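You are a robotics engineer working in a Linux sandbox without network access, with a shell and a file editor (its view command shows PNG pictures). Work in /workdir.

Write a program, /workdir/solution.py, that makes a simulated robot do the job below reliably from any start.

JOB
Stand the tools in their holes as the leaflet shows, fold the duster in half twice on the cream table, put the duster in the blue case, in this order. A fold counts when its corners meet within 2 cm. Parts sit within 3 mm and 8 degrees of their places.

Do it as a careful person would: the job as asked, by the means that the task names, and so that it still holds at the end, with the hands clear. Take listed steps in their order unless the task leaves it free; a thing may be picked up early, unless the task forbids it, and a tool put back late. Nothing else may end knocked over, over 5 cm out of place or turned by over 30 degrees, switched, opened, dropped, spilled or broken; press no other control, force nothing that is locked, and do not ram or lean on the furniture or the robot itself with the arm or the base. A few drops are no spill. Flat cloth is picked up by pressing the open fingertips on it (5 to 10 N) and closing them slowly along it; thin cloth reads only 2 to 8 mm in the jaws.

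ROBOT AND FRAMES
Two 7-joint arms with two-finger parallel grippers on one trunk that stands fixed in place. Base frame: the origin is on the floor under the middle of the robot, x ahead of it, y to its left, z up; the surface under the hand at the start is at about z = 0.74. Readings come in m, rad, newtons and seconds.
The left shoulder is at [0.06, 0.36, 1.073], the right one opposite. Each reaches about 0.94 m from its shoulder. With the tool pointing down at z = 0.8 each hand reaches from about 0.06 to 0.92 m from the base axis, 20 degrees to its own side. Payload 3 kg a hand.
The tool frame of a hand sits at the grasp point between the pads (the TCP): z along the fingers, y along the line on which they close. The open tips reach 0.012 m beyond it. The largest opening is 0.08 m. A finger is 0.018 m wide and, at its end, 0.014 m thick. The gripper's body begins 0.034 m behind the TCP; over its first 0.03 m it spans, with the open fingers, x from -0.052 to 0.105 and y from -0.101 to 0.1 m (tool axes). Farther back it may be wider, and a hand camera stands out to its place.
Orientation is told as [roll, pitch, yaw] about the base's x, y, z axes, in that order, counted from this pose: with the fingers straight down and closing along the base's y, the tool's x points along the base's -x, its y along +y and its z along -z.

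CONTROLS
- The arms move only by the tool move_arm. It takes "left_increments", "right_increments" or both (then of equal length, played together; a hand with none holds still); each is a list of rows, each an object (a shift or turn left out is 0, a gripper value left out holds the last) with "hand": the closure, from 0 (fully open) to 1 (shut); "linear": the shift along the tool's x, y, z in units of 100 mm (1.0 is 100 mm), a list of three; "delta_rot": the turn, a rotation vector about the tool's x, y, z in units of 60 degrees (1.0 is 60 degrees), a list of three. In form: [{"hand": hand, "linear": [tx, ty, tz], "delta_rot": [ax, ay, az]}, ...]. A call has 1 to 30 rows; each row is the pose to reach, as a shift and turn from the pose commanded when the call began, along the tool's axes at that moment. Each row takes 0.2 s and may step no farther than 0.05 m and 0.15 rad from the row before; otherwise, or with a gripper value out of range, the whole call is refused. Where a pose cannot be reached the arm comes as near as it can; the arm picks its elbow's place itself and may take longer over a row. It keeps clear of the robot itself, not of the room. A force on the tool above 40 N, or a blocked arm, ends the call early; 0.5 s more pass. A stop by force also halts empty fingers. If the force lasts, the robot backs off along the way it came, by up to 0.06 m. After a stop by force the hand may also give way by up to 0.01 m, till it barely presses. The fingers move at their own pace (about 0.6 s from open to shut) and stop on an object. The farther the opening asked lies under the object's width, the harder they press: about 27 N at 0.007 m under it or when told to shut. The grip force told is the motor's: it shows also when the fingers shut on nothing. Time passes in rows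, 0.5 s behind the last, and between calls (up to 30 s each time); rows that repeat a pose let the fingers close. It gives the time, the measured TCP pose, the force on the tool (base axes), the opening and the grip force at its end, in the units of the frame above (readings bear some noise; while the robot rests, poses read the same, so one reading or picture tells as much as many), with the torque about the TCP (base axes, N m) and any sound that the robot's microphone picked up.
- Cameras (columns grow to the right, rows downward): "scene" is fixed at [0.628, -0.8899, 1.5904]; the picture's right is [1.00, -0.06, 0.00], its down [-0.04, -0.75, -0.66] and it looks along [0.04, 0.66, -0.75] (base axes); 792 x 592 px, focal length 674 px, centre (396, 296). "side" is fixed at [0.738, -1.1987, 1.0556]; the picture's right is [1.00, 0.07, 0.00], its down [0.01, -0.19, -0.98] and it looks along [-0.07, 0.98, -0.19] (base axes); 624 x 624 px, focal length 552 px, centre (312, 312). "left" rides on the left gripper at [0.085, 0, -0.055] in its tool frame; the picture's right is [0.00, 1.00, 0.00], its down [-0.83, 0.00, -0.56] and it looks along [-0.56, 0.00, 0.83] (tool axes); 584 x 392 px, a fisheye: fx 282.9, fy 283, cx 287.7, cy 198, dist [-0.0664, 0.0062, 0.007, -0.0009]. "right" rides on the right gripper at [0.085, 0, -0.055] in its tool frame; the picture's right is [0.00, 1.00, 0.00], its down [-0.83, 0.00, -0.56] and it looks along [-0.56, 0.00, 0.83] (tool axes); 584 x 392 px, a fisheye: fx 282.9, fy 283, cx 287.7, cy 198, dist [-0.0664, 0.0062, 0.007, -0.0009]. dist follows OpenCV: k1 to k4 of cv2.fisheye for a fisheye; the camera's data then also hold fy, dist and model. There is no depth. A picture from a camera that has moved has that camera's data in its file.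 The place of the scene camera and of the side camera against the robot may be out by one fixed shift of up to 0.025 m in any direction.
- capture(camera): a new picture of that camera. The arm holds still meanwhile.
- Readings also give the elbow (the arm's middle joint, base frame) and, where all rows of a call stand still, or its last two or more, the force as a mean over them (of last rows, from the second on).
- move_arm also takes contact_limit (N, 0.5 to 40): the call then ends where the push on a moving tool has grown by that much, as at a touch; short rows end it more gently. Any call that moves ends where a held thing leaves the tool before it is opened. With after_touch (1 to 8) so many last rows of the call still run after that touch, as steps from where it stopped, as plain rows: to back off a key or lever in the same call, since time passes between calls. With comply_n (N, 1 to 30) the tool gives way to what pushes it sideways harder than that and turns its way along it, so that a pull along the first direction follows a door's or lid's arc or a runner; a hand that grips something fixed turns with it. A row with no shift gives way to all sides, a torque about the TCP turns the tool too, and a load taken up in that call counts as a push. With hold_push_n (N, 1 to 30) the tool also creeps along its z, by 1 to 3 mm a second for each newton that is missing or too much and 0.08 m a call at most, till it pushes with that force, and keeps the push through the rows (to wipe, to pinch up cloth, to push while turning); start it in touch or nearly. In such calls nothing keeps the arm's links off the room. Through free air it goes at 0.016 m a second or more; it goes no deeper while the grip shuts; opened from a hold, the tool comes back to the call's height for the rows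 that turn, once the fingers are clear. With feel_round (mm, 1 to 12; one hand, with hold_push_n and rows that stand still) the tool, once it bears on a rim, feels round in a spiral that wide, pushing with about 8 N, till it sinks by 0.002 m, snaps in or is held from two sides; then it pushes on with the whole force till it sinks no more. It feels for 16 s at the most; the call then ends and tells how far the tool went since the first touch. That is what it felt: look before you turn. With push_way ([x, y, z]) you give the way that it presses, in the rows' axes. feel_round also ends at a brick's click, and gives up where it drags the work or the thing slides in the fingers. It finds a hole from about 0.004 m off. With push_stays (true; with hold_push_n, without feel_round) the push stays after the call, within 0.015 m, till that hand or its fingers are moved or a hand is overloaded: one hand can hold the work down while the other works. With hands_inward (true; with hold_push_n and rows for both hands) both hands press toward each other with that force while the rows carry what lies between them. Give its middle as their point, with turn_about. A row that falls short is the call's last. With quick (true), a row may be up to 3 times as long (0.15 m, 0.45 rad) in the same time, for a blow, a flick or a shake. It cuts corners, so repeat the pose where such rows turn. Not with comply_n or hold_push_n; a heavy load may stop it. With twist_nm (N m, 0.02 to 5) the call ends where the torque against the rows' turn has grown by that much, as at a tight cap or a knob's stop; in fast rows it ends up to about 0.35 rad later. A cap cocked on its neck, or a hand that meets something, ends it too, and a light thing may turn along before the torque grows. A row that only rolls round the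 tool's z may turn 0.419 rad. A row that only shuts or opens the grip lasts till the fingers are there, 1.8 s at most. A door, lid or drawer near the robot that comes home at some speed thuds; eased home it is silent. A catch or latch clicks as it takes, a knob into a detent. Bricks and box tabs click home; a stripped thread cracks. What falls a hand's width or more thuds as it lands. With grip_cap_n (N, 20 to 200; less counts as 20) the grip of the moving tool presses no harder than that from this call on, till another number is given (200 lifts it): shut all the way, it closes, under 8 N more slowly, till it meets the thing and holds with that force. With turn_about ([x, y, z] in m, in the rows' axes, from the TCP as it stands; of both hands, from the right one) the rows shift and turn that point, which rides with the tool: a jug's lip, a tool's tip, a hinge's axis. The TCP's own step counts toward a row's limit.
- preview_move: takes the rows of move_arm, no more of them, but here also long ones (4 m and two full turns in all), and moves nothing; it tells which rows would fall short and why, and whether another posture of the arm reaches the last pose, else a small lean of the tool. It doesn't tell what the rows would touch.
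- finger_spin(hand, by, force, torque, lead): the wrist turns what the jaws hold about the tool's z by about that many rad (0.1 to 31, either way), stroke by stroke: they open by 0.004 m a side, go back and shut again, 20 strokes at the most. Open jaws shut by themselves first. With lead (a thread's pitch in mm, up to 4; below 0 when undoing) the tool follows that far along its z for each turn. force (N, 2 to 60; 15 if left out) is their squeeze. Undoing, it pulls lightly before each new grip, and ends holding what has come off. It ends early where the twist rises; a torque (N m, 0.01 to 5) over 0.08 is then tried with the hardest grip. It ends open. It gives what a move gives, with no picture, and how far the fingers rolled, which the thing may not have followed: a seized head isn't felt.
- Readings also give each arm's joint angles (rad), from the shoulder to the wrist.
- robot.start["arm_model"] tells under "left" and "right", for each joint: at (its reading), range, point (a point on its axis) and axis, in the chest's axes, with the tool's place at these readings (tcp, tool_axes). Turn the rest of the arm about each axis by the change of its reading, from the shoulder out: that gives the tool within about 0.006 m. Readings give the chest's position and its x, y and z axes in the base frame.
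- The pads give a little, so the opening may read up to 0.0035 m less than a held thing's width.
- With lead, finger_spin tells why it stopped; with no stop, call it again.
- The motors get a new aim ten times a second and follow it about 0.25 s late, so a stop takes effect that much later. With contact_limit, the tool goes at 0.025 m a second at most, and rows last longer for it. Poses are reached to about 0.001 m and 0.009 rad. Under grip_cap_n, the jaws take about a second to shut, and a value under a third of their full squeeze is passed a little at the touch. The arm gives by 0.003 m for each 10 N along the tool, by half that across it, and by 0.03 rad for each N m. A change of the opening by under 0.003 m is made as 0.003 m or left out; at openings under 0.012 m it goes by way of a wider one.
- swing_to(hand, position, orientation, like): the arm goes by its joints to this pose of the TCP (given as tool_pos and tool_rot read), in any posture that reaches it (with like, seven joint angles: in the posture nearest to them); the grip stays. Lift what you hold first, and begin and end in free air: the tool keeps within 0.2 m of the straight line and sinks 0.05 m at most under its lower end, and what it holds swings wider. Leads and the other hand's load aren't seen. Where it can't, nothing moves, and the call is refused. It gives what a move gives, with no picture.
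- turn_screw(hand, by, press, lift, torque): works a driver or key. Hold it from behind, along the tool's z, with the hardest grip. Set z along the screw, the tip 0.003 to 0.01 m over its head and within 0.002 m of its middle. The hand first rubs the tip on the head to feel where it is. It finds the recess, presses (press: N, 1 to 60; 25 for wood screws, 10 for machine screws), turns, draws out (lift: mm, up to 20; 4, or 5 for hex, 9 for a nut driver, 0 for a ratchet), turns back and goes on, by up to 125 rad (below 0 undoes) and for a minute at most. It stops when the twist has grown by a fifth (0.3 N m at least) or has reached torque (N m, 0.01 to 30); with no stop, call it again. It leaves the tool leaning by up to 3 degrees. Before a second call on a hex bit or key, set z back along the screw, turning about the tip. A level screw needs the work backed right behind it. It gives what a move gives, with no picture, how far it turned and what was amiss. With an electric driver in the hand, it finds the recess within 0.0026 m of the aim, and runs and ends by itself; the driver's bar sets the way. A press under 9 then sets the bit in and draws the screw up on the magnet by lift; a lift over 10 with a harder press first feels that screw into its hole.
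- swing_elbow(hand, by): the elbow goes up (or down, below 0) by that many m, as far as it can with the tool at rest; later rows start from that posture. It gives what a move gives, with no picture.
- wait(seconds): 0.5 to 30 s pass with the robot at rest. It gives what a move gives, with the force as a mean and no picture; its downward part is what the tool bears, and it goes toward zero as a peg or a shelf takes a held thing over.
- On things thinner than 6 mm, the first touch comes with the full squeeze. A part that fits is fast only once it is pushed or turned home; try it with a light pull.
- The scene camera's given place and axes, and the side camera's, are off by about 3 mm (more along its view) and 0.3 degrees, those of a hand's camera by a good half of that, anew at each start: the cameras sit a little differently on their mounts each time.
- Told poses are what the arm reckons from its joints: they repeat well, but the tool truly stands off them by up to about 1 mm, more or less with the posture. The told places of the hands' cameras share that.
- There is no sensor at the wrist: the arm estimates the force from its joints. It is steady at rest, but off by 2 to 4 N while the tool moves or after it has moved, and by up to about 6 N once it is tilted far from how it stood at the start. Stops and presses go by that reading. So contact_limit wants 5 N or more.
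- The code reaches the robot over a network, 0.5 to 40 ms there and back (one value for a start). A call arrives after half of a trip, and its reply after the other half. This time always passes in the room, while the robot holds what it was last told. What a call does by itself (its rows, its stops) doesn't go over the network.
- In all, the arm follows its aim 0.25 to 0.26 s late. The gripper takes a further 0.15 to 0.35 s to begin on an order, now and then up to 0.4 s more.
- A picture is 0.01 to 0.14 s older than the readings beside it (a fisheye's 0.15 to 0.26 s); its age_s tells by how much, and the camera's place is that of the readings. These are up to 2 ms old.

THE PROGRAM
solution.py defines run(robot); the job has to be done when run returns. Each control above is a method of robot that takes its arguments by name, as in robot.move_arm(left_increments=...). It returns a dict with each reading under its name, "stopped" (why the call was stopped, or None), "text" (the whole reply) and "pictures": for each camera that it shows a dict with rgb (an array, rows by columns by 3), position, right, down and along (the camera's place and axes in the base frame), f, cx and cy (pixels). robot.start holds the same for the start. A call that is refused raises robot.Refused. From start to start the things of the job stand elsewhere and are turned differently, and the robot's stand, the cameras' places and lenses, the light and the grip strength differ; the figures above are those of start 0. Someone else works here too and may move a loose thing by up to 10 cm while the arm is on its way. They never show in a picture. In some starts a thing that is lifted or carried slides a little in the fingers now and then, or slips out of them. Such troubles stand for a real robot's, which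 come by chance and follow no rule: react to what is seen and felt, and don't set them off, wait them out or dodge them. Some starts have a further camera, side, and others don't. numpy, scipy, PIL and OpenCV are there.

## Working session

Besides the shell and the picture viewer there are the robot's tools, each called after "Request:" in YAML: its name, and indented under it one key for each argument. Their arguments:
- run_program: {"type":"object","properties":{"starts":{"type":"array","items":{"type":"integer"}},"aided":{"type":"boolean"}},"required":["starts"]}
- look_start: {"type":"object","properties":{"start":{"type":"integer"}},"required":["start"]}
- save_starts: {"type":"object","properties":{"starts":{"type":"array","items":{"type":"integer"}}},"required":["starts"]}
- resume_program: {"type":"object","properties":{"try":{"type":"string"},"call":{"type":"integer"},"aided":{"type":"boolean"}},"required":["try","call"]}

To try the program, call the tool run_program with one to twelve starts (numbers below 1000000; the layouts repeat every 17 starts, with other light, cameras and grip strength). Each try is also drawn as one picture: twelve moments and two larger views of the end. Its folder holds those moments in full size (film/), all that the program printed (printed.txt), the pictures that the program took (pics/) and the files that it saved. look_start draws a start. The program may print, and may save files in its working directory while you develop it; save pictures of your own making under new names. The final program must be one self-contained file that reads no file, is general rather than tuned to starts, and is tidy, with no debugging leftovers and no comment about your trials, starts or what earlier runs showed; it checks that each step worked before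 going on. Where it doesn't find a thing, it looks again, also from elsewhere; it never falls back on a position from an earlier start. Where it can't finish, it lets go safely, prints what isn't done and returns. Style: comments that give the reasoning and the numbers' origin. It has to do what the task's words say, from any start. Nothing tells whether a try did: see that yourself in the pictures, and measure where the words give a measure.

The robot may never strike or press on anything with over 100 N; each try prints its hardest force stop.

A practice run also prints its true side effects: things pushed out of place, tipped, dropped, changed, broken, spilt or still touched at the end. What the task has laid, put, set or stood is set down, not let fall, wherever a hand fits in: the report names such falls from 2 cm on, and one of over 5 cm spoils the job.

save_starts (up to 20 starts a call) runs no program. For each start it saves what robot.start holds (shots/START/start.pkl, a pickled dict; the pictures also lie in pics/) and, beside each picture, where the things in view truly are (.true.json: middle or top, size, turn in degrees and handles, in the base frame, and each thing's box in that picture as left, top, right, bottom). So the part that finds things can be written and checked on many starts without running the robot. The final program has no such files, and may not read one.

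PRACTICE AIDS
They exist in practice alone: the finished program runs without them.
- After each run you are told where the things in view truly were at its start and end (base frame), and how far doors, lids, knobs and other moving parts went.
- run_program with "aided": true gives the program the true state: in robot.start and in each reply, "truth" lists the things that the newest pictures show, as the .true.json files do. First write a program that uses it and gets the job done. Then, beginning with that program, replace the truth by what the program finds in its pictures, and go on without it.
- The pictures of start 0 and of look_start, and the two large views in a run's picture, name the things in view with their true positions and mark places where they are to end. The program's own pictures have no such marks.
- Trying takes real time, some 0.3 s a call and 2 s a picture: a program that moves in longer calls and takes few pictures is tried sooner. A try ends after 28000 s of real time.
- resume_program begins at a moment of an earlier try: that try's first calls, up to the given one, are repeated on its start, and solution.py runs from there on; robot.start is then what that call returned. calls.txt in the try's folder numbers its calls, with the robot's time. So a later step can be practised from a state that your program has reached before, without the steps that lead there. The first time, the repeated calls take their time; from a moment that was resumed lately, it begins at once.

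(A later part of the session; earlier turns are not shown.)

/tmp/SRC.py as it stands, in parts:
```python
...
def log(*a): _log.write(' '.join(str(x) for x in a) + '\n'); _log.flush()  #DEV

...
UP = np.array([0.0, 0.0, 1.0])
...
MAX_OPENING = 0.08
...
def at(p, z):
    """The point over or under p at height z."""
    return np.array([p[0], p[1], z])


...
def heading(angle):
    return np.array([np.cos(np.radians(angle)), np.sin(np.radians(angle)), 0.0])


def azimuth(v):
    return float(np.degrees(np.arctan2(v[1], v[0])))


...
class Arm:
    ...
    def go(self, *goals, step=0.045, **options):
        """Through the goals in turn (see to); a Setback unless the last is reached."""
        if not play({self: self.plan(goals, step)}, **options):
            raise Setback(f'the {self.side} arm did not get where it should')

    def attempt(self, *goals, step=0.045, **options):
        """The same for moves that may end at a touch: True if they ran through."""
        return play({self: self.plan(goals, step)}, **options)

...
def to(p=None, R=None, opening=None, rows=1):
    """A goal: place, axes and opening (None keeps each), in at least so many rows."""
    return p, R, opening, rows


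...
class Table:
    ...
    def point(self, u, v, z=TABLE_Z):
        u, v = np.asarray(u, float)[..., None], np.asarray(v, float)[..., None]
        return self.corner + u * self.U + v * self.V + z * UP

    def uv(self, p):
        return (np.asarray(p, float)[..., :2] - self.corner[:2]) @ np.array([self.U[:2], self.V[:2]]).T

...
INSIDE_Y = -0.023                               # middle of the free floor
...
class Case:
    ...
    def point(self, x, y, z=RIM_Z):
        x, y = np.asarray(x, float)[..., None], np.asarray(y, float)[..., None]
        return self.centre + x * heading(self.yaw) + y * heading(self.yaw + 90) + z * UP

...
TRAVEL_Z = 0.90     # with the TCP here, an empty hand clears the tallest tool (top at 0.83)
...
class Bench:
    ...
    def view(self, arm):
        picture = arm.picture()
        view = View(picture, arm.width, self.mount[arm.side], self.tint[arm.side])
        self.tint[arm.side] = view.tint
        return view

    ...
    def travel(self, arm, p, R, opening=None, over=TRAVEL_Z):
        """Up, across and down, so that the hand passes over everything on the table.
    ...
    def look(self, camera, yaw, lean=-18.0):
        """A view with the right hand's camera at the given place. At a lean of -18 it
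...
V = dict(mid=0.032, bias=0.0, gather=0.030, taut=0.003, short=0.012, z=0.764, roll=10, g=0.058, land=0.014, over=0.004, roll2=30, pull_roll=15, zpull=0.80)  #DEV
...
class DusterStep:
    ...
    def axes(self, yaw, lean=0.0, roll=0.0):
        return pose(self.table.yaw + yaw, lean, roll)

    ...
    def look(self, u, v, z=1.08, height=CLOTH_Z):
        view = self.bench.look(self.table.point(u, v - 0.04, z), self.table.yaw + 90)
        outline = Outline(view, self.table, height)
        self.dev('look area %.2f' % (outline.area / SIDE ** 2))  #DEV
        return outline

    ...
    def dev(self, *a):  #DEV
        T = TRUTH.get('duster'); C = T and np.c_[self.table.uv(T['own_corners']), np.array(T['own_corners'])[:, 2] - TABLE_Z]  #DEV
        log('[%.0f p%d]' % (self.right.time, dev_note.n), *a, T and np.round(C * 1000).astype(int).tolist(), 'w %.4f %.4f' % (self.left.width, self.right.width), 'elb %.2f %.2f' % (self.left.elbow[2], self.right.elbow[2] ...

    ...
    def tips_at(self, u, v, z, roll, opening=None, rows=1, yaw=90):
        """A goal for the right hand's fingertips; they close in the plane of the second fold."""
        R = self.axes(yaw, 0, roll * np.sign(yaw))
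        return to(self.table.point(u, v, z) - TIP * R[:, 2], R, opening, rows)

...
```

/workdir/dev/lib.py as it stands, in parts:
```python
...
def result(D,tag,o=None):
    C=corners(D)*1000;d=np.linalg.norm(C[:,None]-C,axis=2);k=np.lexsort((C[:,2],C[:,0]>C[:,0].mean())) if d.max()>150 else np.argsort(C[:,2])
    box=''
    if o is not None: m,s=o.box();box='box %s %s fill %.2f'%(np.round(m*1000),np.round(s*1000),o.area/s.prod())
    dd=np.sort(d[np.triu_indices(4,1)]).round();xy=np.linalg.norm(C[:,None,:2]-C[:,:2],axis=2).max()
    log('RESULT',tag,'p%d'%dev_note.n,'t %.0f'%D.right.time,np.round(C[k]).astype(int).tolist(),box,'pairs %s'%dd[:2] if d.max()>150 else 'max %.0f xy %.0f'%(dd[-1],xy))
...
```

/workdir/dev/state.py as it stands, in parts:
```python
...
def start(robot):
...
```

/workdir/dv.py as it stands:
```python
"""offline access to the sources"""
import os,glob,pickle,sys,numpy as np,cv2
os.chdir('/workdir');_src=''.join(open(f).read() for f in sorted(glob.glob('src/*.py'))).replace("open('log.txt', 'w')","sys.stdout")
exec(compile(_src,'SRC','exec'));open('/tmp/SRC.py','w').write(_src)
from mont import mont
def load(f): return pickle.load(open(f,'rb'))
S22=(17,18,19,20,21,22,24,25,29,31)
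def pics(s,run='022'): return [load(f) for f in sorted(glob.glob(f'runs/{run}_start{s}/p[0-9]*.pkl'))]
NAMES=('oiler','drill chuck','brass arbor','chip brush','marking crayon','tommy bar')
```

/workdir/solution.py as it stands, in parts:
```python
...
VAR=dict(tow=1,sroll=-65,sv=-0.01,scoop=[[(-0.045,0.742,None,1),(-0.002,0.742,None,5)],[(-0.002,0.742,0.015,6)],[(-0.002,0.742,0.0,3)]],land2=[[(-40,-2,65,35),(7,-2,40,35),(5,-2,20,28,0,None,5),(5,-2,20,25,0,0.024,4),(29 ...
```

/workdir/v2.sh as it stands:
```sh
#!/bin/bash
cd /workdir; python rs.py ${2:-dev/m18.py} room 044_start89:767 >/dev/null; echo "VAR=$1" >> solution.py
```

```bash
cd /workdir; cat src/50_tools.py src/60_case.py; cat dev/m15.py; cat rs.py allp.sh sm.sh lg.sh ed.py; tail -5 solution.py
```

```text
# ----------------------------------------------------------------------------
# Step 1: the tools
# ----------------------------------------------------------------------------

CARRY_Z = 0.85      # a carried tool's foot: over the tallest of the others even if it slides by 2 cm
HOVER_Z = 0.865     # the empty hand's TCP: the fingertips are 25 mm over the tallest tool


def tip_depth(lean):
    """How far the fingertips' lowest edge lies under the TCP; a finger is 0.018 m wide."""
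    return TIP * np.cos(np.radians(lean)) + 0.009 * abs(np.sin(np.radians(lean)))


def hand_clearance(p, R, opening, standing):
    """The least gap between the hand at (p, R) and standing tools, given as (tool, foot).
    The fingers spread outwards towards the palm."""
    if not standing:
        return 1.0
    radius = np.concatenate([tool.r[::-6] for tool, _ in standing])
    x, y, z = ((np.vstack([foot + tool.z[::-6, None] * UP for tool, foot in standing]) - p) @ R).T
    rim = radius * abs(R[2, 0])     # by so much a leaning palm comes nearer to a top's edge
    outer = opening / 2 + 0.015 + 0.7 * np.clip(-z, 0, None)
    return min(np.max([low - x - radius, x - high - radius, abs(y) - half - radius, z - front - rim], axis=0).min()
               for low, high, half, front in (*HAND_PARTS, (-0.011, 0.011, outer, TIP)))


class ToolStep:
    def __init__(self, bench):
        self.bench, self.arm = bench, bench.right
        self.waiting = {}       # {tool: foot} of the tools that are not yet in their holes
        self.ruled_out = []     # (tool, place) where a close look did not show that tool
        self.done = []

    def seat(self, tool):
        return self.bench.case.seat(tool)

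    def others(self, tool):
        return [(t, self.seat(t)) for t in self.done] + [item for item in self.waiting.items() if item[0] is not tool]

    def search(self, shift=0.0):
        """Finds the tools that are still to be moved, in views from three sides."""
        bench, table = self.bench, self.bench.table
        views = [bench.look(table.point(u + shift, v + shift, z), table.yaw + yaw, lean) for u, v, z, yaw, lean in
                 ((-0.02, 0.31, 1.02, 0, -10), (0.14, 0.22, 1.05, 90, -15), (0.30, 0.29, 1.04, 180, -10))]
        bench.table = fit_table(views, table) or table
        bench.leaflet = find_leaflet(views, table) or bench.leaflet
        places = table.grid((0.003, 0.42), (0.003, WALL_V), 0.003).reshape(-1, 3)
        for tool in self.done:
            places = places[np.linalg.norm((places - self.seat(tool))[:, :2], axis=1) > 0.018]
        self.waiting = find_tools(views, [t for t in TOOLS if t not in self.done], places, self.ruled_out)

    def best_yaw(self, tool, p, lean, bonus=lambda yaw: 0):
        """The yaw that leaves the hand at p the most room, as (worth, yaw).
        5 mm are room enough; beyond that an easy wrist counts for more."""
        bench, arm, others, best = self.bench, self.arm, self.others(tool), (-1.0, None)
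        high = at(p, CARRY_Z + 0.045)
        for yaw in range(0, 360, 10):
            R = pose(yaw, lean)
            if arm.yaw_free(yaw, p) and arm.reaches(p, R) and arm.reaches(p + 0.05 * UP, R):
                worth = min(hand_clearance(p, R, tool.opening, others), 0.005,
                            bench.room(p, R) - 0.003, bench.room(high, R) - 0.003)
                worth += bonus(yaw) - 3e-6 * abs(arm.wrist_turn(yaw, p) - 30)
                best = max(best, (worth, yaw), key=lambda b: b[0])
        return best

    def plan_release(self, tool, rise, lean):
        """(worth, yaw, TCP's height) at the hole. The tool goes home, or as far as the fingertips
        allow; where the hand is cramped it is let go 10 mm deep and sinks the other 10 itself."""
        seat = self.seat(tool)

        def hole_in_sight(yaw):
            """The camera, behind the hand, should not have a seated tool before the hole."""
            return -0.0015 * any(unit(seat - self.seat(t)) @ heading(yaw) > 0.75 for t in self.done)

        plans = []
        for foot_z, cost in ((HOLE_FLOOR_Z, 0.0), (RIM_Z - 0.010, 0.001)):
            z = max(foot_z + rise, RIM_Z + tip_depth(lean) + 0.001)
            worth, yaw = self.best_yaw(tool, at(seat, z), lean, hole_in_sight)
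            plans.append((worth - cost, yaw, z))
            if worth > 0.004:
                break
        return max(plans, key=lambda plan: plan[0])

    def plan_grip(self, tool, foot):
        """How to hold the tool so that the hand clears its neighbours both where it stands and
        at its hole: (TCP over the foot, lean, yaw). The hand leans only about the line on which
        it closes, which leaves the tool upright. A deep grip is best: it outlasts a slide."""
        best = (-0.5, None)
        for lean in (0, 10, -10, 20, -20, 30, -30, -40):
            for rise in tool.grips:
                cost = 0.25 * (rise - tool.grips[0]) + 3e-5 * abs(lean)
                own_top = (tool.height - rise) * np.cos(np.radians(lean)) + tool.r[-1] * abs(np.sin(np.radians(lean)))
                if own_top > 0.0315 or 0.022 - cost < best[0]:
                    continue    # its top would meet the palm, or this grip cannot be the best
                pick, yaw = self.best_yaw(tool, foot + rise * UP, lean)
                place = self.plan_release(tool, rise, lean)[0]
                worth = pick + place + 4 * min(pick, place, 0.003) - cost
                if worth > best[0]:
                    best = worth, (rise, lean, yaw)
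                    dev = pick, place  #DEV
        if best[1] is None:
            raise Setback(f'the {tool.name} is out of reach')
        log('grip', tool.name, '%.3f %d %d' % best[1], 'room %.4f %.4f' % dev)  #DEV
        return best[1]

    def close_views(self, p, last_yaw):
        """Two views at a right angle from over p, which shows between the fingers."""
        bench, arm, p = self.bench, self.arm, at(p, HOVER_Z)

        def nearest(wanted, period):
            clear = [a for a in range(0, 360, 10) if arm.yaw_free(a, p) and bench.room(p, arm.leant(p, pose(a))) > 0.008]
            return min(clear or [arm.bearing(p)],
                       key=lambda a: abs(wrap(a - wanted, 0, period)) + 0.02 * abs(arm.wrist_turn(a, p) - 45))

        views, last_yaw = [], nearest(last_yaw, 360)
        for yaw in (nearest(last_yaw + 90, 180), last_yaw):
            bench.travel(arm, p, arm.leant(p, pose(yaw)), MAX_OPENING, over=HOVER_Z)
            views.append(bench.view(arm))
        return views

    def pick(self, tool):
        """Takes the standing tool; returns the TCP's height over its foot and the hand's lean."""
        bench, arm, near = self.bench, self.arm, self.waiting[tool]
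        views = self.close_views(near, self.plan_grip(tool, near)[2])
        foot = pin_down(views, tool, near)
        alike = [likeness([view], tool, foot[None], UP, 0.002, 0.002)[0] for view in views]
        log('pin', tool.name, foot, np.round(alike, 2), TRUTH.get(tool.name, {}).get('centre'))  #DEV
        if np.mean(alike) < 0.6 or min(alike) < 0.3:
            self.ruled_out.append((tool, near))
            raise Setback(f'the {tool.name} is not where it seemed to be')
        rise, lean, yaw = self.plan_grip(tool, foot)
        p, R = foot + rise * UP, pose(yaw, lean)
        bench.travel(arm, at(p, HOVER_Z + 0.01), arm.leant(at(p, HOVER_Z + 0.01), R), tool.opening, over=HOVER_Z)
        arm.go(to(at(p, foot[2] + tool.height + 0.022), R, rows=3))
        # A fingertip may come down on the block or the case; the grip is then that much higher.
        slow = at(p, max(p[2], RIM_Z + tip_depth(lean) + 0.004))
        if not arm.attempt(to(slow, R, rows=8), to(p, R, rows=1 + int((slow[2] - p[2]) / 0.003)), contact_limit=6):
            log('touch', arm.p - p, arm.force)  #DEV
            if arm.p[2] - foot[2] > tool.grips[-1]:
                raise Setback(f'the hand met something over the {tool.name}')
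            p = at(p, arm.p[2] + 0.002)
        arm.attempt(to(p, R), to(opening=0.0), to())
        rise = arm.p[2] - foot[2]
        log('grasp', arm.width, arm.p - p, arm.force)  #DEV
        if abs(arm.width + 0.0005 - tool.width_at(rise)) > 0.0035:
            raise Setback(f'the {tool.name} is not between the pads')
        del self.waiting[tool]
        up = at(arm.p, CARRY_Z + rise)
        arm.attempt(to(arm.p + 0.02 * UP, rows=3), to(arm.p + 0.05 * UP), to(up, arm.leant(up, R)), step=0.03)
        return rise, lean

    def check_held(self, tool):
        if self.arm.width < 0.003:      # the thinnest part of any tool reads 0.006
            raise Setback(f'the {tool.name} has slipped out')

    def sight_hole(self, tool, rise, R):
        """Hovers over the tool's hole and measures it afresh: the case may have been moved."""
        bench, arm = self.bench, self.arm
        hole = bench.case.holes()[tool.hole]
        over = at(hole, CARRY_Z + rise)
        bench.travel(arm, over, arm.leant(over, R), over=over[2])
        holes = find_holes(bench.view(arm), bench.case, [t.hole for t in TOOLS if t not in self.done])
        log('holes', {k: np.round((h - bench.case.holes()[k])[:2] * 1000, 1) for k, h in holes.items()})  #DEV
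        T = TRUTH.get(tool.name); T and log('inhand', tool.name.split()[-1], np.round((arm.p - rise * UP + tool.height / 2 * UP - T['centre']) * 1000, 1), T['tilt'], arm.width)  #DEV
        if tool.hole not in holes:
            return None
        bench.case.centre += level(holes[tool.hole] - hole)
        return holes[tool.hole]

    def insert(self, tool, hole, rise, R, lowest):
        """Lowers the held tool into the hole. True if it was felt to go in."""
        arm, on_rim = self.arm, RIM_Z + rise
        arm.go(to(at(hole, on_rim + 0.035), R, rows=2))     # a tool that has slid hangs lower
        arm.attempt(to(at(hole, on_rim + 0.008), R, rows=6), to(at(hole, on_rim - 0.004), R, rows=5),
                    to(at(hole, lowest), R, rows=5), contact_limit=5)
        stop = arm.p[2]
        log('down', 'foot %.4f' % (arm.p[2] - rise), arm.force, arm.width, (arm.p - hole)[:2])  #DEV
        self.check_held(tool)
        if stop < on_rim - 0.007:
            return True
        arm.attempt(to(rows=10), hold_push_n=6, feel_round=3, push_way=(arm.R.T @ -UP).tolist())
        log('feel', 'foot %.4f' % (arm.p[2] - rise), arm.force, arm.width, (arm.p - hole)[:2], arm.stopped)  #DEV
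        return arm.p[2] < stop - 0.007

    def let_go(self, tool):
        arm = self.arm
        arm.attempt(to(opening=max(tool.opening, arm.width)), to(), to())
        up = at(arm.p, max(HOVER_Z + 0.01, arm.p[2] + 0.05))
        arm.attempt(to(arm.p + 0.045 * UP, rows=3), to(up, arm.leant(up, arm.R)), to(opening=MAX_OPENING))

    def missing(self):
        """The tools that do not show in their holes, in a slanting view square to the strip."""
        bench, arm = self.bench, self.arm
        if not bench.measure_case(bench.case):
            bench.find_case()
        over = at(bench.case.holes().mean(0), TRAVEL_Z)
        yaw = min((bench.case.yaw + 90, bench.case.yaw - 90), key=lambda a: abs(arm.wrist_turn(a, over) - 45))
        bench.travel(arm, over, arm.leant(over, pose(yaw)), MAX_OPENING)
        view = bench.view(arm)
        log('seated', ['%.2f' % shows_seated(view, t, self.seat(t)) for t in TOOLS])  #DEV
        return [t for t in TOOLS if shows_seated(view, t, self.seat(t)) < 0.5]

    def move(self, tool):
        rise, lean = self.pick(tool)
        for _ in range(3):
            self.check_held(tool)
            _, yaw, lowest = self.plan_release(tool, rise, lean)
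            R = pose(self.arm.bearing(self.seat(tool)) if yaw is None else yaw, lean)
            hole = self.sight_hole(tool, rise, R)
            if hole is not None:
                break
            log('CASE LOST')  #DEV
            self.bench.find_case()
        else:
            raise Setback(f'the hole for the {tool.name} does not show')
        felt = self.insert(tool, hole, rise, R, lowest)
        self.let_go(tool)
        # A tool that has slid in the fingers stops early although it is home; a picture tells.
        if not felt and tool in self.missing():
            raise Setback(f'the {tool.name} did not go into its hole')
        self.done.append(tool)

    def run(self):
        self.search()
        for tool in TOOLS:
            for attempt in range(4):
                try:
                    if tool not in self.waiting:
                        raise Setback(f'the {tool.name} was not found')
                    self.move(tool)
                    break
                except Setback as setback:
                    log('SETBACK %.0f' % self.arm.time, setback)  #DEV
                    self.let_go(tool)
                    self.search(0.02 * (attempt % 2))
        log('FINAL', [t.name for t in self.missing()])  #DEV


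# ----------------------------------------------------------------------------
# Sliding the case. It stands on the only part of the table that both arms reach,
# so it is slid aside for the folding and afterwards back to where it stood.
# ----------------------------------------------------------------------------

WALL_GRIP_Z = RIM_Z - 0.001     # 13 mm of the wall lie between the pads
WALL_OPENING = 0.02
# Places on the walls' middle line, far enough from the strip for the palm to miss the
# tools, and the yaw against the case's at which the fingers close across the wall.
WALL_GRIPS = ([(x, -0.1175, 0) for x in (0.0, -0.06, 0.06)]
              + [(x, y, 90) for x in (-0.0935, 0.0935) for y in (-0.03, -0.085)])


def case_route(case, goal, turning_place, long_way=False):
    """Places of the case on its way, 15 mm or 5 degrees apart. It turns only where there is room."""
    spin = wrap(goal.yaw - case.yaw)
    spin -= 360 * np.sign(spin) * long_way
    stops = [np.r_[case.centre[:2], case.yaw], np.r_[goal.centre[:2], case.yaw + spin]]
    if abs(spin) > 20:
        stops[1:1] = np.r_[turning_place[:2], case.yaw], np.r_[turning_place[:2], case.yaw + spin]
    route = [case]
    for a, b in zip(stops, stops[1:]):
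        count = 1 + int(max(span(a, b) / 0.015, abs(b[2] - a[2]) / 5))
        route += [Case(*x) for x in np.linspace(a, b, count + 1)[1:]]
    return route


def plan_slide(bench, goal, free=lambda p: 0.0):
    """The hand's poses for the wall grip that takes the case farthest towards the goal.
    free(p) is a bonus for grips with nothing beside the wall."""
    arm, case, best = bench.right, bench.case, (-9.0, None)
    ways = (False, True) if abs(wrap(goal.yaw - case.yaw)) > 150 else (False,)
    for route in (case_route(case, goal, bench.table.point(0.41, 0.15), way) for way in ways):
        for (x, y, across), flip, lean in itertools.product(WALL_GRIPS, (0, 180), (0, 15, -15, 30, -30)):
            poses = [(c.point(x, y, WALL_GRIP_Z), pose(c.yaw + across + flip, lean)) for c in route]
            if hand_clearance(*poses[0], WALL_OPENING, case.standing()) < 0.008:
                continue
            wrist = np.unwrap([arm.wrist_turn(split(R)[1], p) for p, R in poses], period=360)
            fine = [arm.reaches(p, R) and -100 <= w <= 190 and bench.room(p, R) > 0.01
                    for (p, R), w in zip(poses, wrist)]
            count = (fine + [False]).index(False)
            worth = count / len(poses) - 0.002 * abs(lean) - 0.1 * np.hypot(x, y) + free(poses[0][0])
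            if count > 1 and worth > best[0]:
                best = worth, poses[:count]
                dev = x, y, flip, lean, count, len(poses)  #DEV
    if best[1] is None:
        raise Setback('no wall of the case can be reached')
    log('slide plan', dev)  #DEV
    return best[1]


def slide_case(bench, goal, free=lambda p: 0.0):
    """Slides the case by one of its walls until a picture shows it at the goal."""
    arm = bench.right
    for _ in range(6):
        if span(bench.case.centre, goal.centre) < 0.012 and abs(wrap(bench.case.yaw - goal.yaw)) < 6:
            return
        poses = plan_slide(bench, goal, free)
        p, R = poses[0]
        bench.travel(arm, at(p, RIM_Z + 0.025), R, WALL_OPENING)
        if arm.attempt(to(p, R, rows=8), contact_limit=6):
            arm.attempt(to(opening=0.0), to())
            log('wall', arm.width, arm.force)  #DEV
            if 0.002 < arm.width < 0.009:       # the wall is 4 to 5 mm thick
                wall = arm.width
                arm.attempt(*(to(p, R) for p, R in poses[1:]), to())
                # The case lags in a turn and pries the fingers (0.018 m wide) apart, which tells by how much.
                lag = np.degrees(np.arcsin(np.clip((arm.width - wall) / 0.018, 0, 0.4)))
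                turned = wrap(split(poses[-1][1])[1] - split(poses[max(-len(poses), -12)][1])[1])
                if lag > 4 and abs(turned) > 4:
                    arm.attempt(to(R=turn(UP, np.sign(turned) * lag) @ arm.R, rows=4), to())
                log('lag', lag, turned)  #DEV
                log('slid', arm.width, arm.force, arm.p - poses[-1][0])  #DEV
        # The case has moved with the hand as far as that got.
        reached = min(poses, key=lambda q: span(q[0], arm.p) + 0.002 * angle_between(q[1], arm.R))
        spin = split(reached[1])[1] - split(poses[0][1])[1]
        centre = reached[0] + turn(UP, spin) @ (bench.case.centre - poses[0][0])
        arm.attempt(to(opening=WALL_OPENING), to(), to(arm.p + 0.03 * UP, rows=2))
        if not bench.measure_case(Case(*centre[:2], bench.case.yaw + spin)):
            bench.find_case()
        log('case at', bench.table.uv(bench.case.centre), wrap(bench.case.yaw - bench.table.yaw), 'expected', bench.table.uv(centre), '%.0f s' % arm.time)  #DEV
    raise Setback('the case could not be slid to its place')
def run(robot):
    V.update(VAR);b,D,tag=start(robot);L,R,tb=D.left,D.right,D.table
    spacing=span(L.p,R.p)-0.004
    D.draw_on(spacing,0.165);D.lay_down(spacing,0.165)
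    o=D.find(0.17,0.19);near,far=o.corner(o.tip((-1,-1))),o.corner(o.tip((1,-1)));log('corners',near,far)
    D.take_middle(o,near,far);b.view(R);spacing=span(L.p,R.p)+0.002;u=SIDE/2-OVERHANG+0.007
    D.draw_halves(spacing,u);b.view(R);result(D,'drawn')
    D.carry(spacing,(u,0.25,0.768,0),step=0.01);D.let_go(L,R);D.step_aside(L)
    o=D.look(0.13,0.18,1.02);result(D,'fold1',o);side(D,0.25,-0.01,'far');side(D,0.03,0.0,'near')
    D.fold_again(o)
    o=D.look(0.07,0.18,0.98,0.748);result(D,'fold2',o);side(D,0.24,0.1,'end',170)
"""rs.py MAIN TAG TRY[:time]...: builds solution.py to resume with the last STATE TAG of each TRY before that time"""
import sys,re,os
main,tag=sys.argv[1:3];states=[]
for a in sys.argv[3:]:
    tr,*t=a.split(':');S=[eval(l.split(' ',2)[2]) for l in open(f'runs/{tr}/log.txt') if l.startswith(f'STATE {tag} ')]
    S=[s for s in S if not t or s['time']<float(t[0])+1][-1];S['tag']=tag;S['time']=float(t[0]) if t else S['time'];states.append(S)
    print(tr,[l[:30].strip() for l in open(f'runs/{tr}/calls.txt') if any(abs(float(x)-S['time'])<0.06 for x in re.findall(r'\d+\.\d+',l[:40]))])
os.system(f'./build.sh "dev/lib.py {main}"');s=open('solution.py').read().replace('STATE=None','STATE='+repr(states));open('solution.py','w').write(s)
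#!/bin/bash
# allp.sh RUN_startN [first] [count]
cd /workdir; python pz.py $1:$(ls runs/$1/p*.pkl | sed -E 's/.*p0*([0-9]+).pkl/\1/' | tail -n +${2:-1} | head -${3:-12} | paste -sd,)
#!/bin/bash
# sm.sh RUN START...: one line per round
r=$1; shift; for s in "$@"; do echo "== $s"; ./lg.sh $r $s 330 | grep -E 'ROUND|SETBACK|RESULT|^edge|look area' | sed -E 's/(RESULT \w+) (p[0-9]+) t [0-9]+ .*box \[.*\] (\[.*\]) fill (\S+) d \[.*, (\S+), (\S+)\]/\1 \3 \4 max \6/; s/\[\[.*//; s/\[[0-9]+ (p[0-9]+)\] look area/\1/; s/edge \[.*\] /e /; s/SETBACK the/!/; s/ROUND/@/; s/(hand|arm) does not hold the duster/lost/; s/RESULT //' | tr '\n' ' ' | tr '@' '\n' | sed 's/  */ /g' | uniq -f2 | head -${N:-20}; echo; done
#!/bin/bash
# lg.sh RUN START [width]: the log after the tools
awk '/^STATE tools/{f=1;next} f||!h' h=$(grep -c '^STATE tools' runs/$1_start$2/log.txt) runs/$1_start$2/log.txt | grep -v -E '^STATE|^case fit' | sed -E 's/ +/ /g; s/stopped in row [0-9]+ \([a-z]+ hand\): //; s/; the commanded.*//; s/time: [0-9.]+$//; /^(left|right)_/d' | cut -c1-${3:-200}
def sub(f,a,b):
    f='/workdir/'+f;s=open(f).read();assert s.count(a)==1,(f,a,s.count(a));open(f,'w').write(s.replace(a,b))
def between(f,a,b,new):
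    """replace from the start of a up to (not including) b; b None = end of file"""
    f='/workdir/'+f;s=open(f).read();assert s.count(a)==1,(f,a,s.count(a));i=s.index(a);j=len(s) if b is None else s.index(b,i+1);open(f,'w').write(s[:i]+new+s[j:])
    o=D.look(0.13,0.18,1.02);fold2(D,o)
    o=D.look(0.07,0.18,0.98,0.748);result(D,'fold2',o)
    if V.get('tow'):
        V['film']=1;D.put_away(o);o=D.look(*D.table.uv(b.case.point(0,INSIDE_Y)),1.0,0.752);result(D,'case',o)
VAR=dict(tow=1,sroll=-65,sv=-0.01,scoop=[[(-0.045,0.742,None,1),(-0.002,0.742,None,5)],[(-0.002,0.742,0.015,6)],[(-0.002,0.742,0.0,3)]],land2=[[(-40,-2,65,35),(7,-2,40,35),(5,-2,20,28,0,None,5),(5,-2,20,25,0,0.024,4),(29,-2,18,22,0,None,4),(33,-2,35,15)]],iron=[[(-70,20,40),(-60,15,11),(15,8,10)]])
```

```bash
cd /workdir; cat pz.py; ./lg.sh 066 89 250; ./allp.sh 066_start89 1 12
```

```text
"""pz.py RUN:n,n,... ...: raw hand pictures with the true corners -> v/a.png"""
from dv import *
ims=[];lab=[]
for a in sys.argv[1:]:
    run,ns=a.split(':');run=glob.glob(f'runs/{run}*')[0]
    for n in ns.split(','):
        pic,T,p,R=load(f'{run}/p{int(n):03d}.pkl');v=View(pic,0.08);im=pic['rgb'][...,::-1].copy()
        for j,c in enumerate(T.get('duster',{}).get('own_corners',[])): cv2.circle(im,tuple(int(x) for x in v.pixel(c)),1,[(0,0,255),(255,0,0),(0,160,0),(255,0,255)][j],-1)
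        ims.append(im[:330]);lab.append(f'{run[5:]} {n}')
mont(ims,3,1,'v/a.png',lab)
VAR {'tow': 1, 'sroll': -65, 'sv': -0.01, 'scoop': [[(-0.045, 0.742, None, 1), (-0.002, 0.742, None, 5)], [(-0.002, 0.742, 0.015, 6)], [(-0.002, 0.742, 0.0, 3)]], 'land2': [[(-40, -2, 65, 35), (7, -2, 40, 35), (5, -2, 20, 28, 0, None, 5), (5, -2, 20,
[769 p1] look area 0.52 [[-13, 125, 0], [-8, 123, -6], [285, 121, 2], [282, 120, 3]] w 0.0798 0.0798 elb 1.38 1.39
[775 p1] scoop 0.17700000000000018 [[-13, 125, 0], [-8, 123, -6], [285, 121, 2], [282, 120, 3]] w 0.0798 0.0025 elb 1.38 1.33
far end 0.1330000000000002 0.11300000000000023 -0.141 -0.016999999999999942
RESULT part0 p3 t 789 [[131, 115, 2], [132, 116, 2], [134, 115, 16], [118, 117, 23]] max 25 xy 16
RESULT iron0 F -0 p4 t 796 [[132, 116, 1], [130, 114, 2], [135, 114, 14], [121, 116, 21]] max 23 xy 14
[800 p5] look area 0.25 [[135, 114, 14], [121, 116, 21], [132, 116, 1], [130, 114, 2]] w 0.0798 0.0798 elb 1.38 1.37
RESULT fold2 p5 t 800 [[132, 116, 1], [130, 114, 2], [135, 114, 14], [121, 116, 21]] box [ 61. 184.] [148. 150.] fill 0.96 max 23 xy 14
[816 p8] scoop 0.17600000000000024 [[133, 114, 15], [118, 116, 21], [132, 116, 2], [130, 114, 2]] w 0.0798 0.0051 elb 1.38 1.25
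[819 p9] tow [[111, 113, 14], [96, 115, 20], [111, 115, 1], [108, 113, 2]] w 0.0798 0.0041 elb 1.38 1.33
[841 p10] towed [[368, 189, 16], [376, 184, 24], [370, 189, 5], [369, 189, 7]] w 0.0798 0.0051 elb 1.38 1.22
[847 p11] look area 0.20 [[368, 193, 13], [375, 187, 21], [370, 191, 5], [369, 193, 6]] w 0.0798 0.0796 elb 1.38 1.32
RESULT case p11 t 847 [[370, 191, 5], [369, 193, 6], [368, 193, 13], [375, 187, 21]] box [436. 127.] [151. 137.] fill 0.83 max 17 xy 9
```

View /workdir/v/a.png

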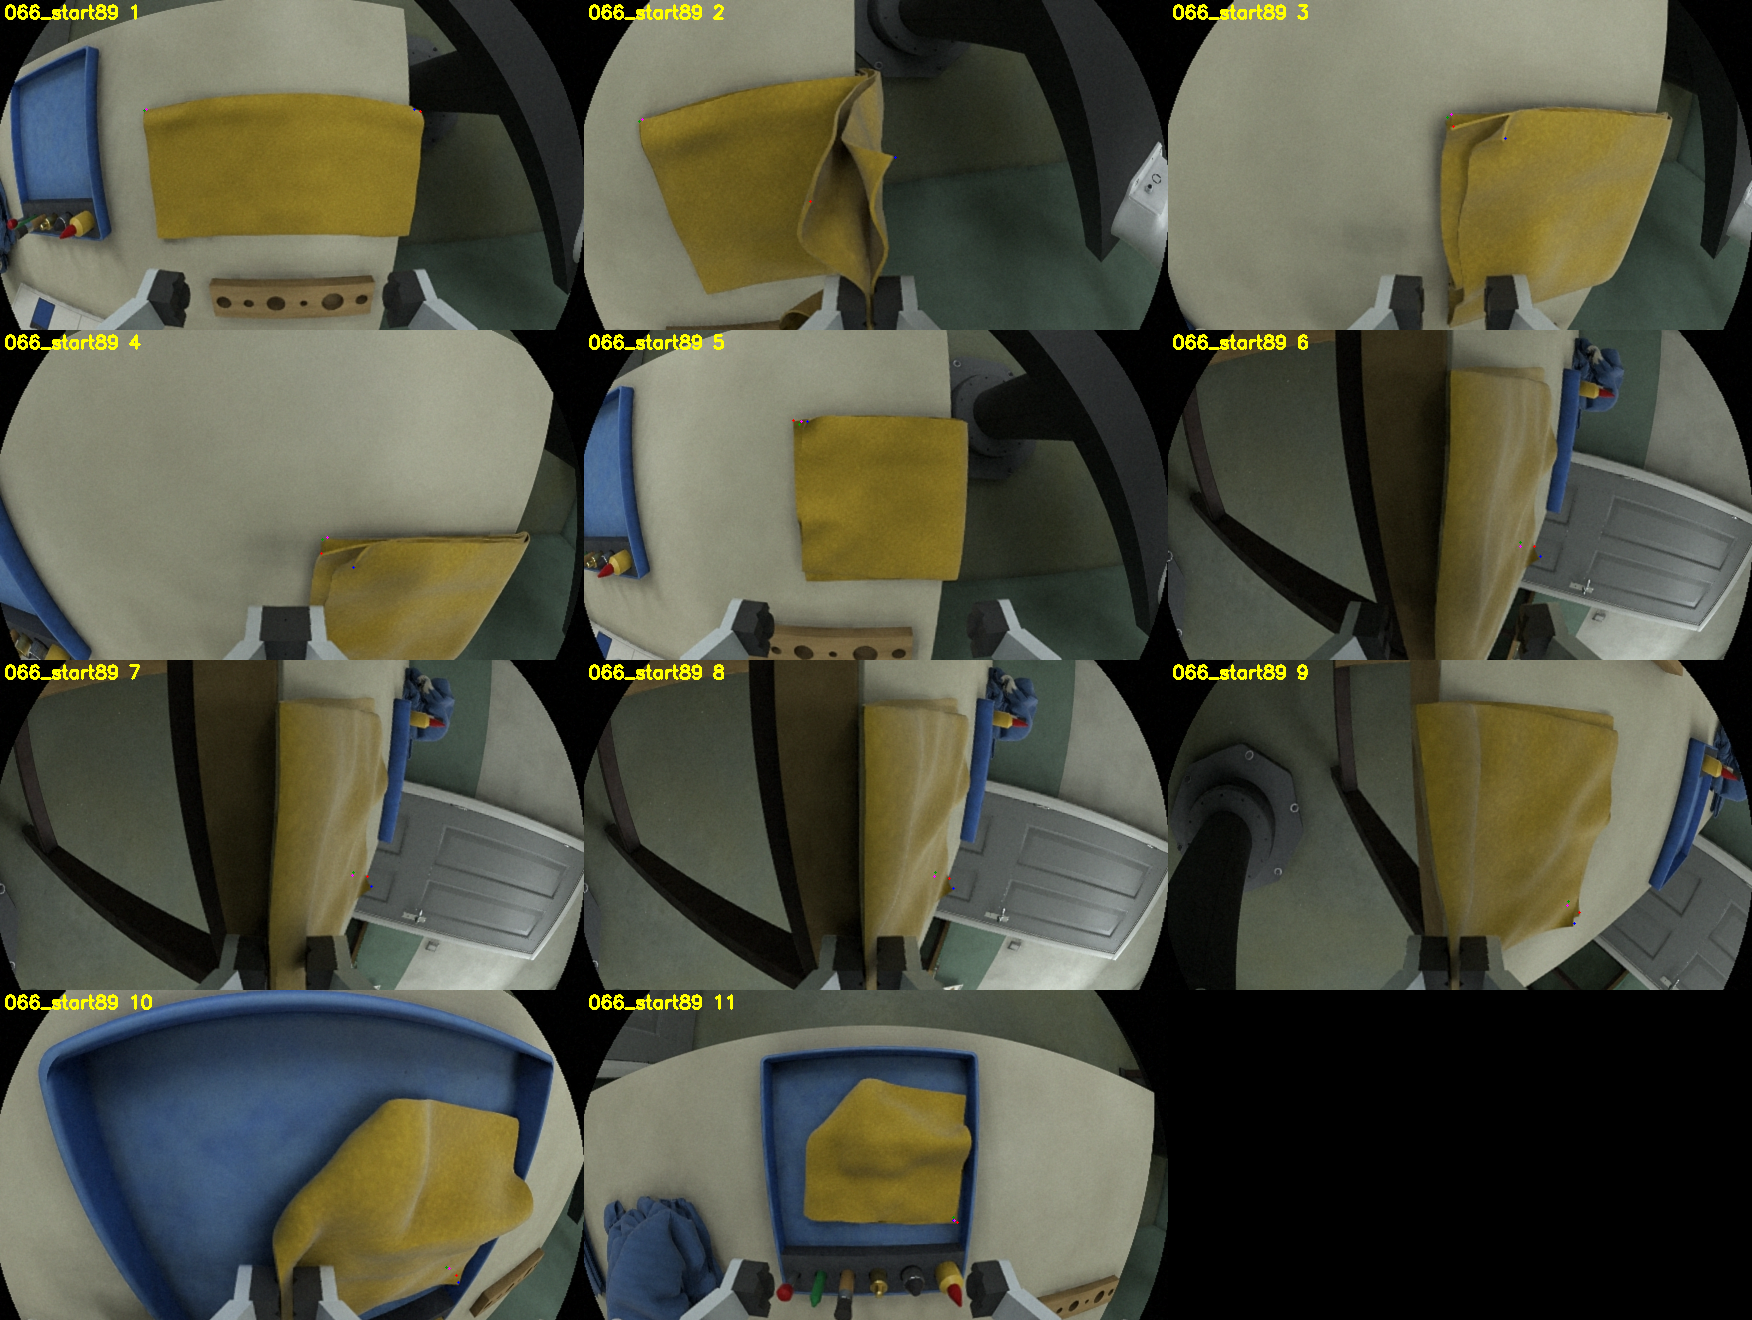

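```bash
cd /workdir; grep -n -E ' (79[5-9]|80[0-3])\.' runs/066_start89/calls.txt | cut -c1-150 | head -20
cat > dev/m19.py <<'E'
def put(D,outline):
    arm,table,bench=D.right,D.table,D.bench
    inside=table.uv(bench.case.point(0,INSIDE_Y))
    v=np.median(outline.points[outline.points[:,0]<0.03,1])+V['sv']
    T=lambda u,z,roll,w=None,rows=1:D.tips_at(u,v,z,roll,w,rows,-90)
    bench.travel(arm,*T(-0.05,0.81,-35,0.05)[:3]);r=V.get('r',-65)
    arm.go(T(-0.045,0.742,r),T(-0.002,0.742,r,None,5),T(-0.002,0.742,r,0.015,6),T(-0.002,0.742,r,0.0,3));D.dev('scoop',v)
    arm.go(T(-0.01,0.77,-30),step=0.01)
    pivot,course,goals=table.uv(arm.p)+(0.09,0),180.0,[];end=V.get('end',0.048)
    while pivot[0]+0.09<inside[0]+end or course>45:
        steer=np.clip(azimuth((0.08,inside[1]-pivot[1]))-course,-7,7);course+=steer
        pivot+=heading(course)[:2]*(0.004 if abs(steer)==7 else 0.012)
        u,v=pivot+0.09*heading(course)[:2]
        z=np.interp(u-inside[0],*V['prof']);roll=np.interp(u-inside[0],V['prof'][0],V.get('rolls',(15,)*len(V['prof'][0])))
        goals.append((u-inside[0],course,to(table.point(u,v,z),D.axes(course+90,0,roll))))
    cuts=[next(i for i,g in enumerate(goals) if g[1]<100)]+[next(i for i,g in enumerate(goals) if g[1]<45 and g[0]>x) for x in (-0.2,-0.11,-0.06,-0.01)]+[len(goals)]
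    for a,b in zip([0]+cuts,cuts):
        arm.go(*(g[2] for g in goals[a:b]));bench.view(arm);result(D,'tow %.3f %.0f'%goals[b-1][:2])
    arm.attempt(to(opening=0.024,rows=4),to(arm.p+0.01*table.U+0.015*UP,rows=2),to(at(arm.p+0.01*table.U,TRAVEL_Z),opening=MAX_OPENING))
def run(robot):
    V.update(VAR);b,D,tag=start(robot);log('VAR',VAR)
    o=D.look(0.07,0.18,0.98,0.748);result(D,'fold2',o)
    put(D,o);o=D.look(*D.table.uv(b.case.point(0,INSIDE_Y)),1.0,0.752);result(D,'case',o)
E
./v2.sh 'dict(sv=0,prof=((-0.2,-0.13,-0.03,0.048),(0.775,0.805,0.805,0.768)))' dev/m19.py
```

```text
361:361 795.1 s move_arm
362:362 796.1 s wait
363:363 796.1 s capture
364:364 797.7 s move_arm
365:365 799.0 s move_arm
366:366 800.0 s wait
367:367 800.0 s capture
```

Request:
resume_program:
  try: "066_start89"
  call: 366
  aided: true

```text
start 89: the program ran to its end; ended at 852 s after 29 calls; force stops 0; side effects: none; picture: runs/067_start89/film.png
truly, at the start (base frame, m): blue case middle [0.447, -0.242, 0.753], turned -46.0 degrees; oiler middle [0.524, -0.049, 0.784], turned -44.0 degrees; drill chuck middle [0.635, -0.088, 0.766], turned 68.0 degrees; brass arbor middle [0.616, -0.138, 0.773], turned -44.0 degrees; chip brush middle [0.499, -0.025, 0.787], turned -44.0 degrees; marking crayon middle [0.595, -0.117, 0.781], turned -44.0 degrees; tommy bar middle [0.548, -0.073, 0.778], turned -44.0 degrees; duster middle [0.62, -0.355, 0.755], its own corners [[0.659, -0.246, 0.741], [0.687, -0.33, 0.741], [0.621, -0.457, 0.741], [0.51, -0.356, 0.741]], 33% lying open; cream table top [0.923, -0.47, 0.74], turned -45.0 degrees; blue case inside top [0.43, -0.258, 0.744], turned -46.0 degrees; tool block middle [0.558, -0.082, 0.749], turned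 -44.0 degrees
truly, at the end (base frame, m): blue case middle [0.654, -0.451, 0.753], turned -44.0 degrees; oiler middle [0.665, -0.333, 0.784], turned -92.0 degrees; drill chuck middle [0.691, -0.357, 0.772], turned -18.0 degrees; brass arbor middle [0.715, -0.381, 0.773], turned -61.0 degrees; chip brush middle [0.736, -0.402, 0.787], turned -12.0 degrees; marking crayon middle [0.756, -0.42, 0.781], turned 10.0 degrees; tommy bar middle [0.775, -0.44, 0.778], turned 65.0 degrees; duster middle [0.636, -0.462, 0.748], its own corners [[0.64, -0.363, 0.758], [0.643, -0.373, 0.764], [0.638, -0.364, 0.745], [0.639, -0.363, 0.747]], 25% lying open; cream table top [0.923, -0.47, 0.74], turned -45.0 degrees; blue case inside top [0.638, -0.468, 0.744], turned -44.0 degrees; blue work t-shirt middle [0.933, -0.569, 0.784], its own corners (two of the hem, then the upper outer ends) [[0.873, -0.64, 0.743], [0.928, -0.549, 0.742], [0.964, -0.714, 0.752], [0.843, -0.575, 0.741]], the middle of its top edge [1.032, -0.515, 0.745], 12% lying open; leaflet middle [0.941, -0.218, 0.873], turned -50.0 degrees; tool block middle [0.562, -0.079, 0.749], turned -46.0 degrees
```

```bash
cd /workdir; ./lg.sh 067 89 250; ./allp.sh 067_start89 1 12
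```

```text
VAR {'sv': 0, 'prof': ((-0.2, -0.13, -0.03, 0.048), (0.775, 0.805, 0.805, 0.768))}
[802 p1] look area 0.25 [[135, 114, 14], [121, 116, 21], [132, 116, 1], [130, 114, 2]] w 0.0798 0.0798 elb 1.38 1.37
RESULT fold2 p1 t 802 [[132, 116, 1], [130, 114, 2], [135, 114, 14], [121, 116, 21]] box [ 62. 184.] [150. 150.] fill 0.95 max 23 xy 14
[814 p1] scoop 0.1840000000000003 [[135, 114, 14], [121, 116, 21], [132, 116, 1], [130, 114, 2]] w 0.0798 0.0048 elb 1.38 1.25
RESULT tow -0.430 103 p2 t 822 [[4, 160, 1], [1, 160, 2], [2, 157, 11], [-1, 172, 18]] max 21 xy 15
RESULT tow -0.206 -32 p3 t 835 [[168, 238, 1], [169, 238, 3], [166, 240, 9], [174, 231, 18]] max 19 xy 12
RESULT tow -0.116 -13 p4 t 838 [[242, 216, 1], [243, 216, 3], [240, 218, 11], [248, 211, 19]] max 19 xy 10
RESULT tow -0.067 -7 p5 t 840 [[278, 204, 1], [278, 204, 3], [274, 205, 9], [283, 200, 18]] max 18 xy 10
RESULT tow -0.018 -4 p6 t 842 [[330, 203, 1], [329, 202, 3], [321, 205, 12], [323, 200, 27]] max 27 xy 9
RESULT tow 0.054 -1 p7 t 845 [[379, 201, 5], [378, 201, 7], [379, 202, 19], [387, 196, 25]] max 22 xy 10
[852 p8] look area 0.24 [[380, 202, 18], [389, 197, 24], [379, 200, 5], [379, 201, 7]] w 0.0798 0.0800 elb 1.38 1.32
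RESULT case p8 t 852 [[379, 200, 5], [379, 201, 7], [380, 202, 18], [389, 197, 24]] box [449. 126.] [149. 149.] fill 0.94 max 22 xy 11
```

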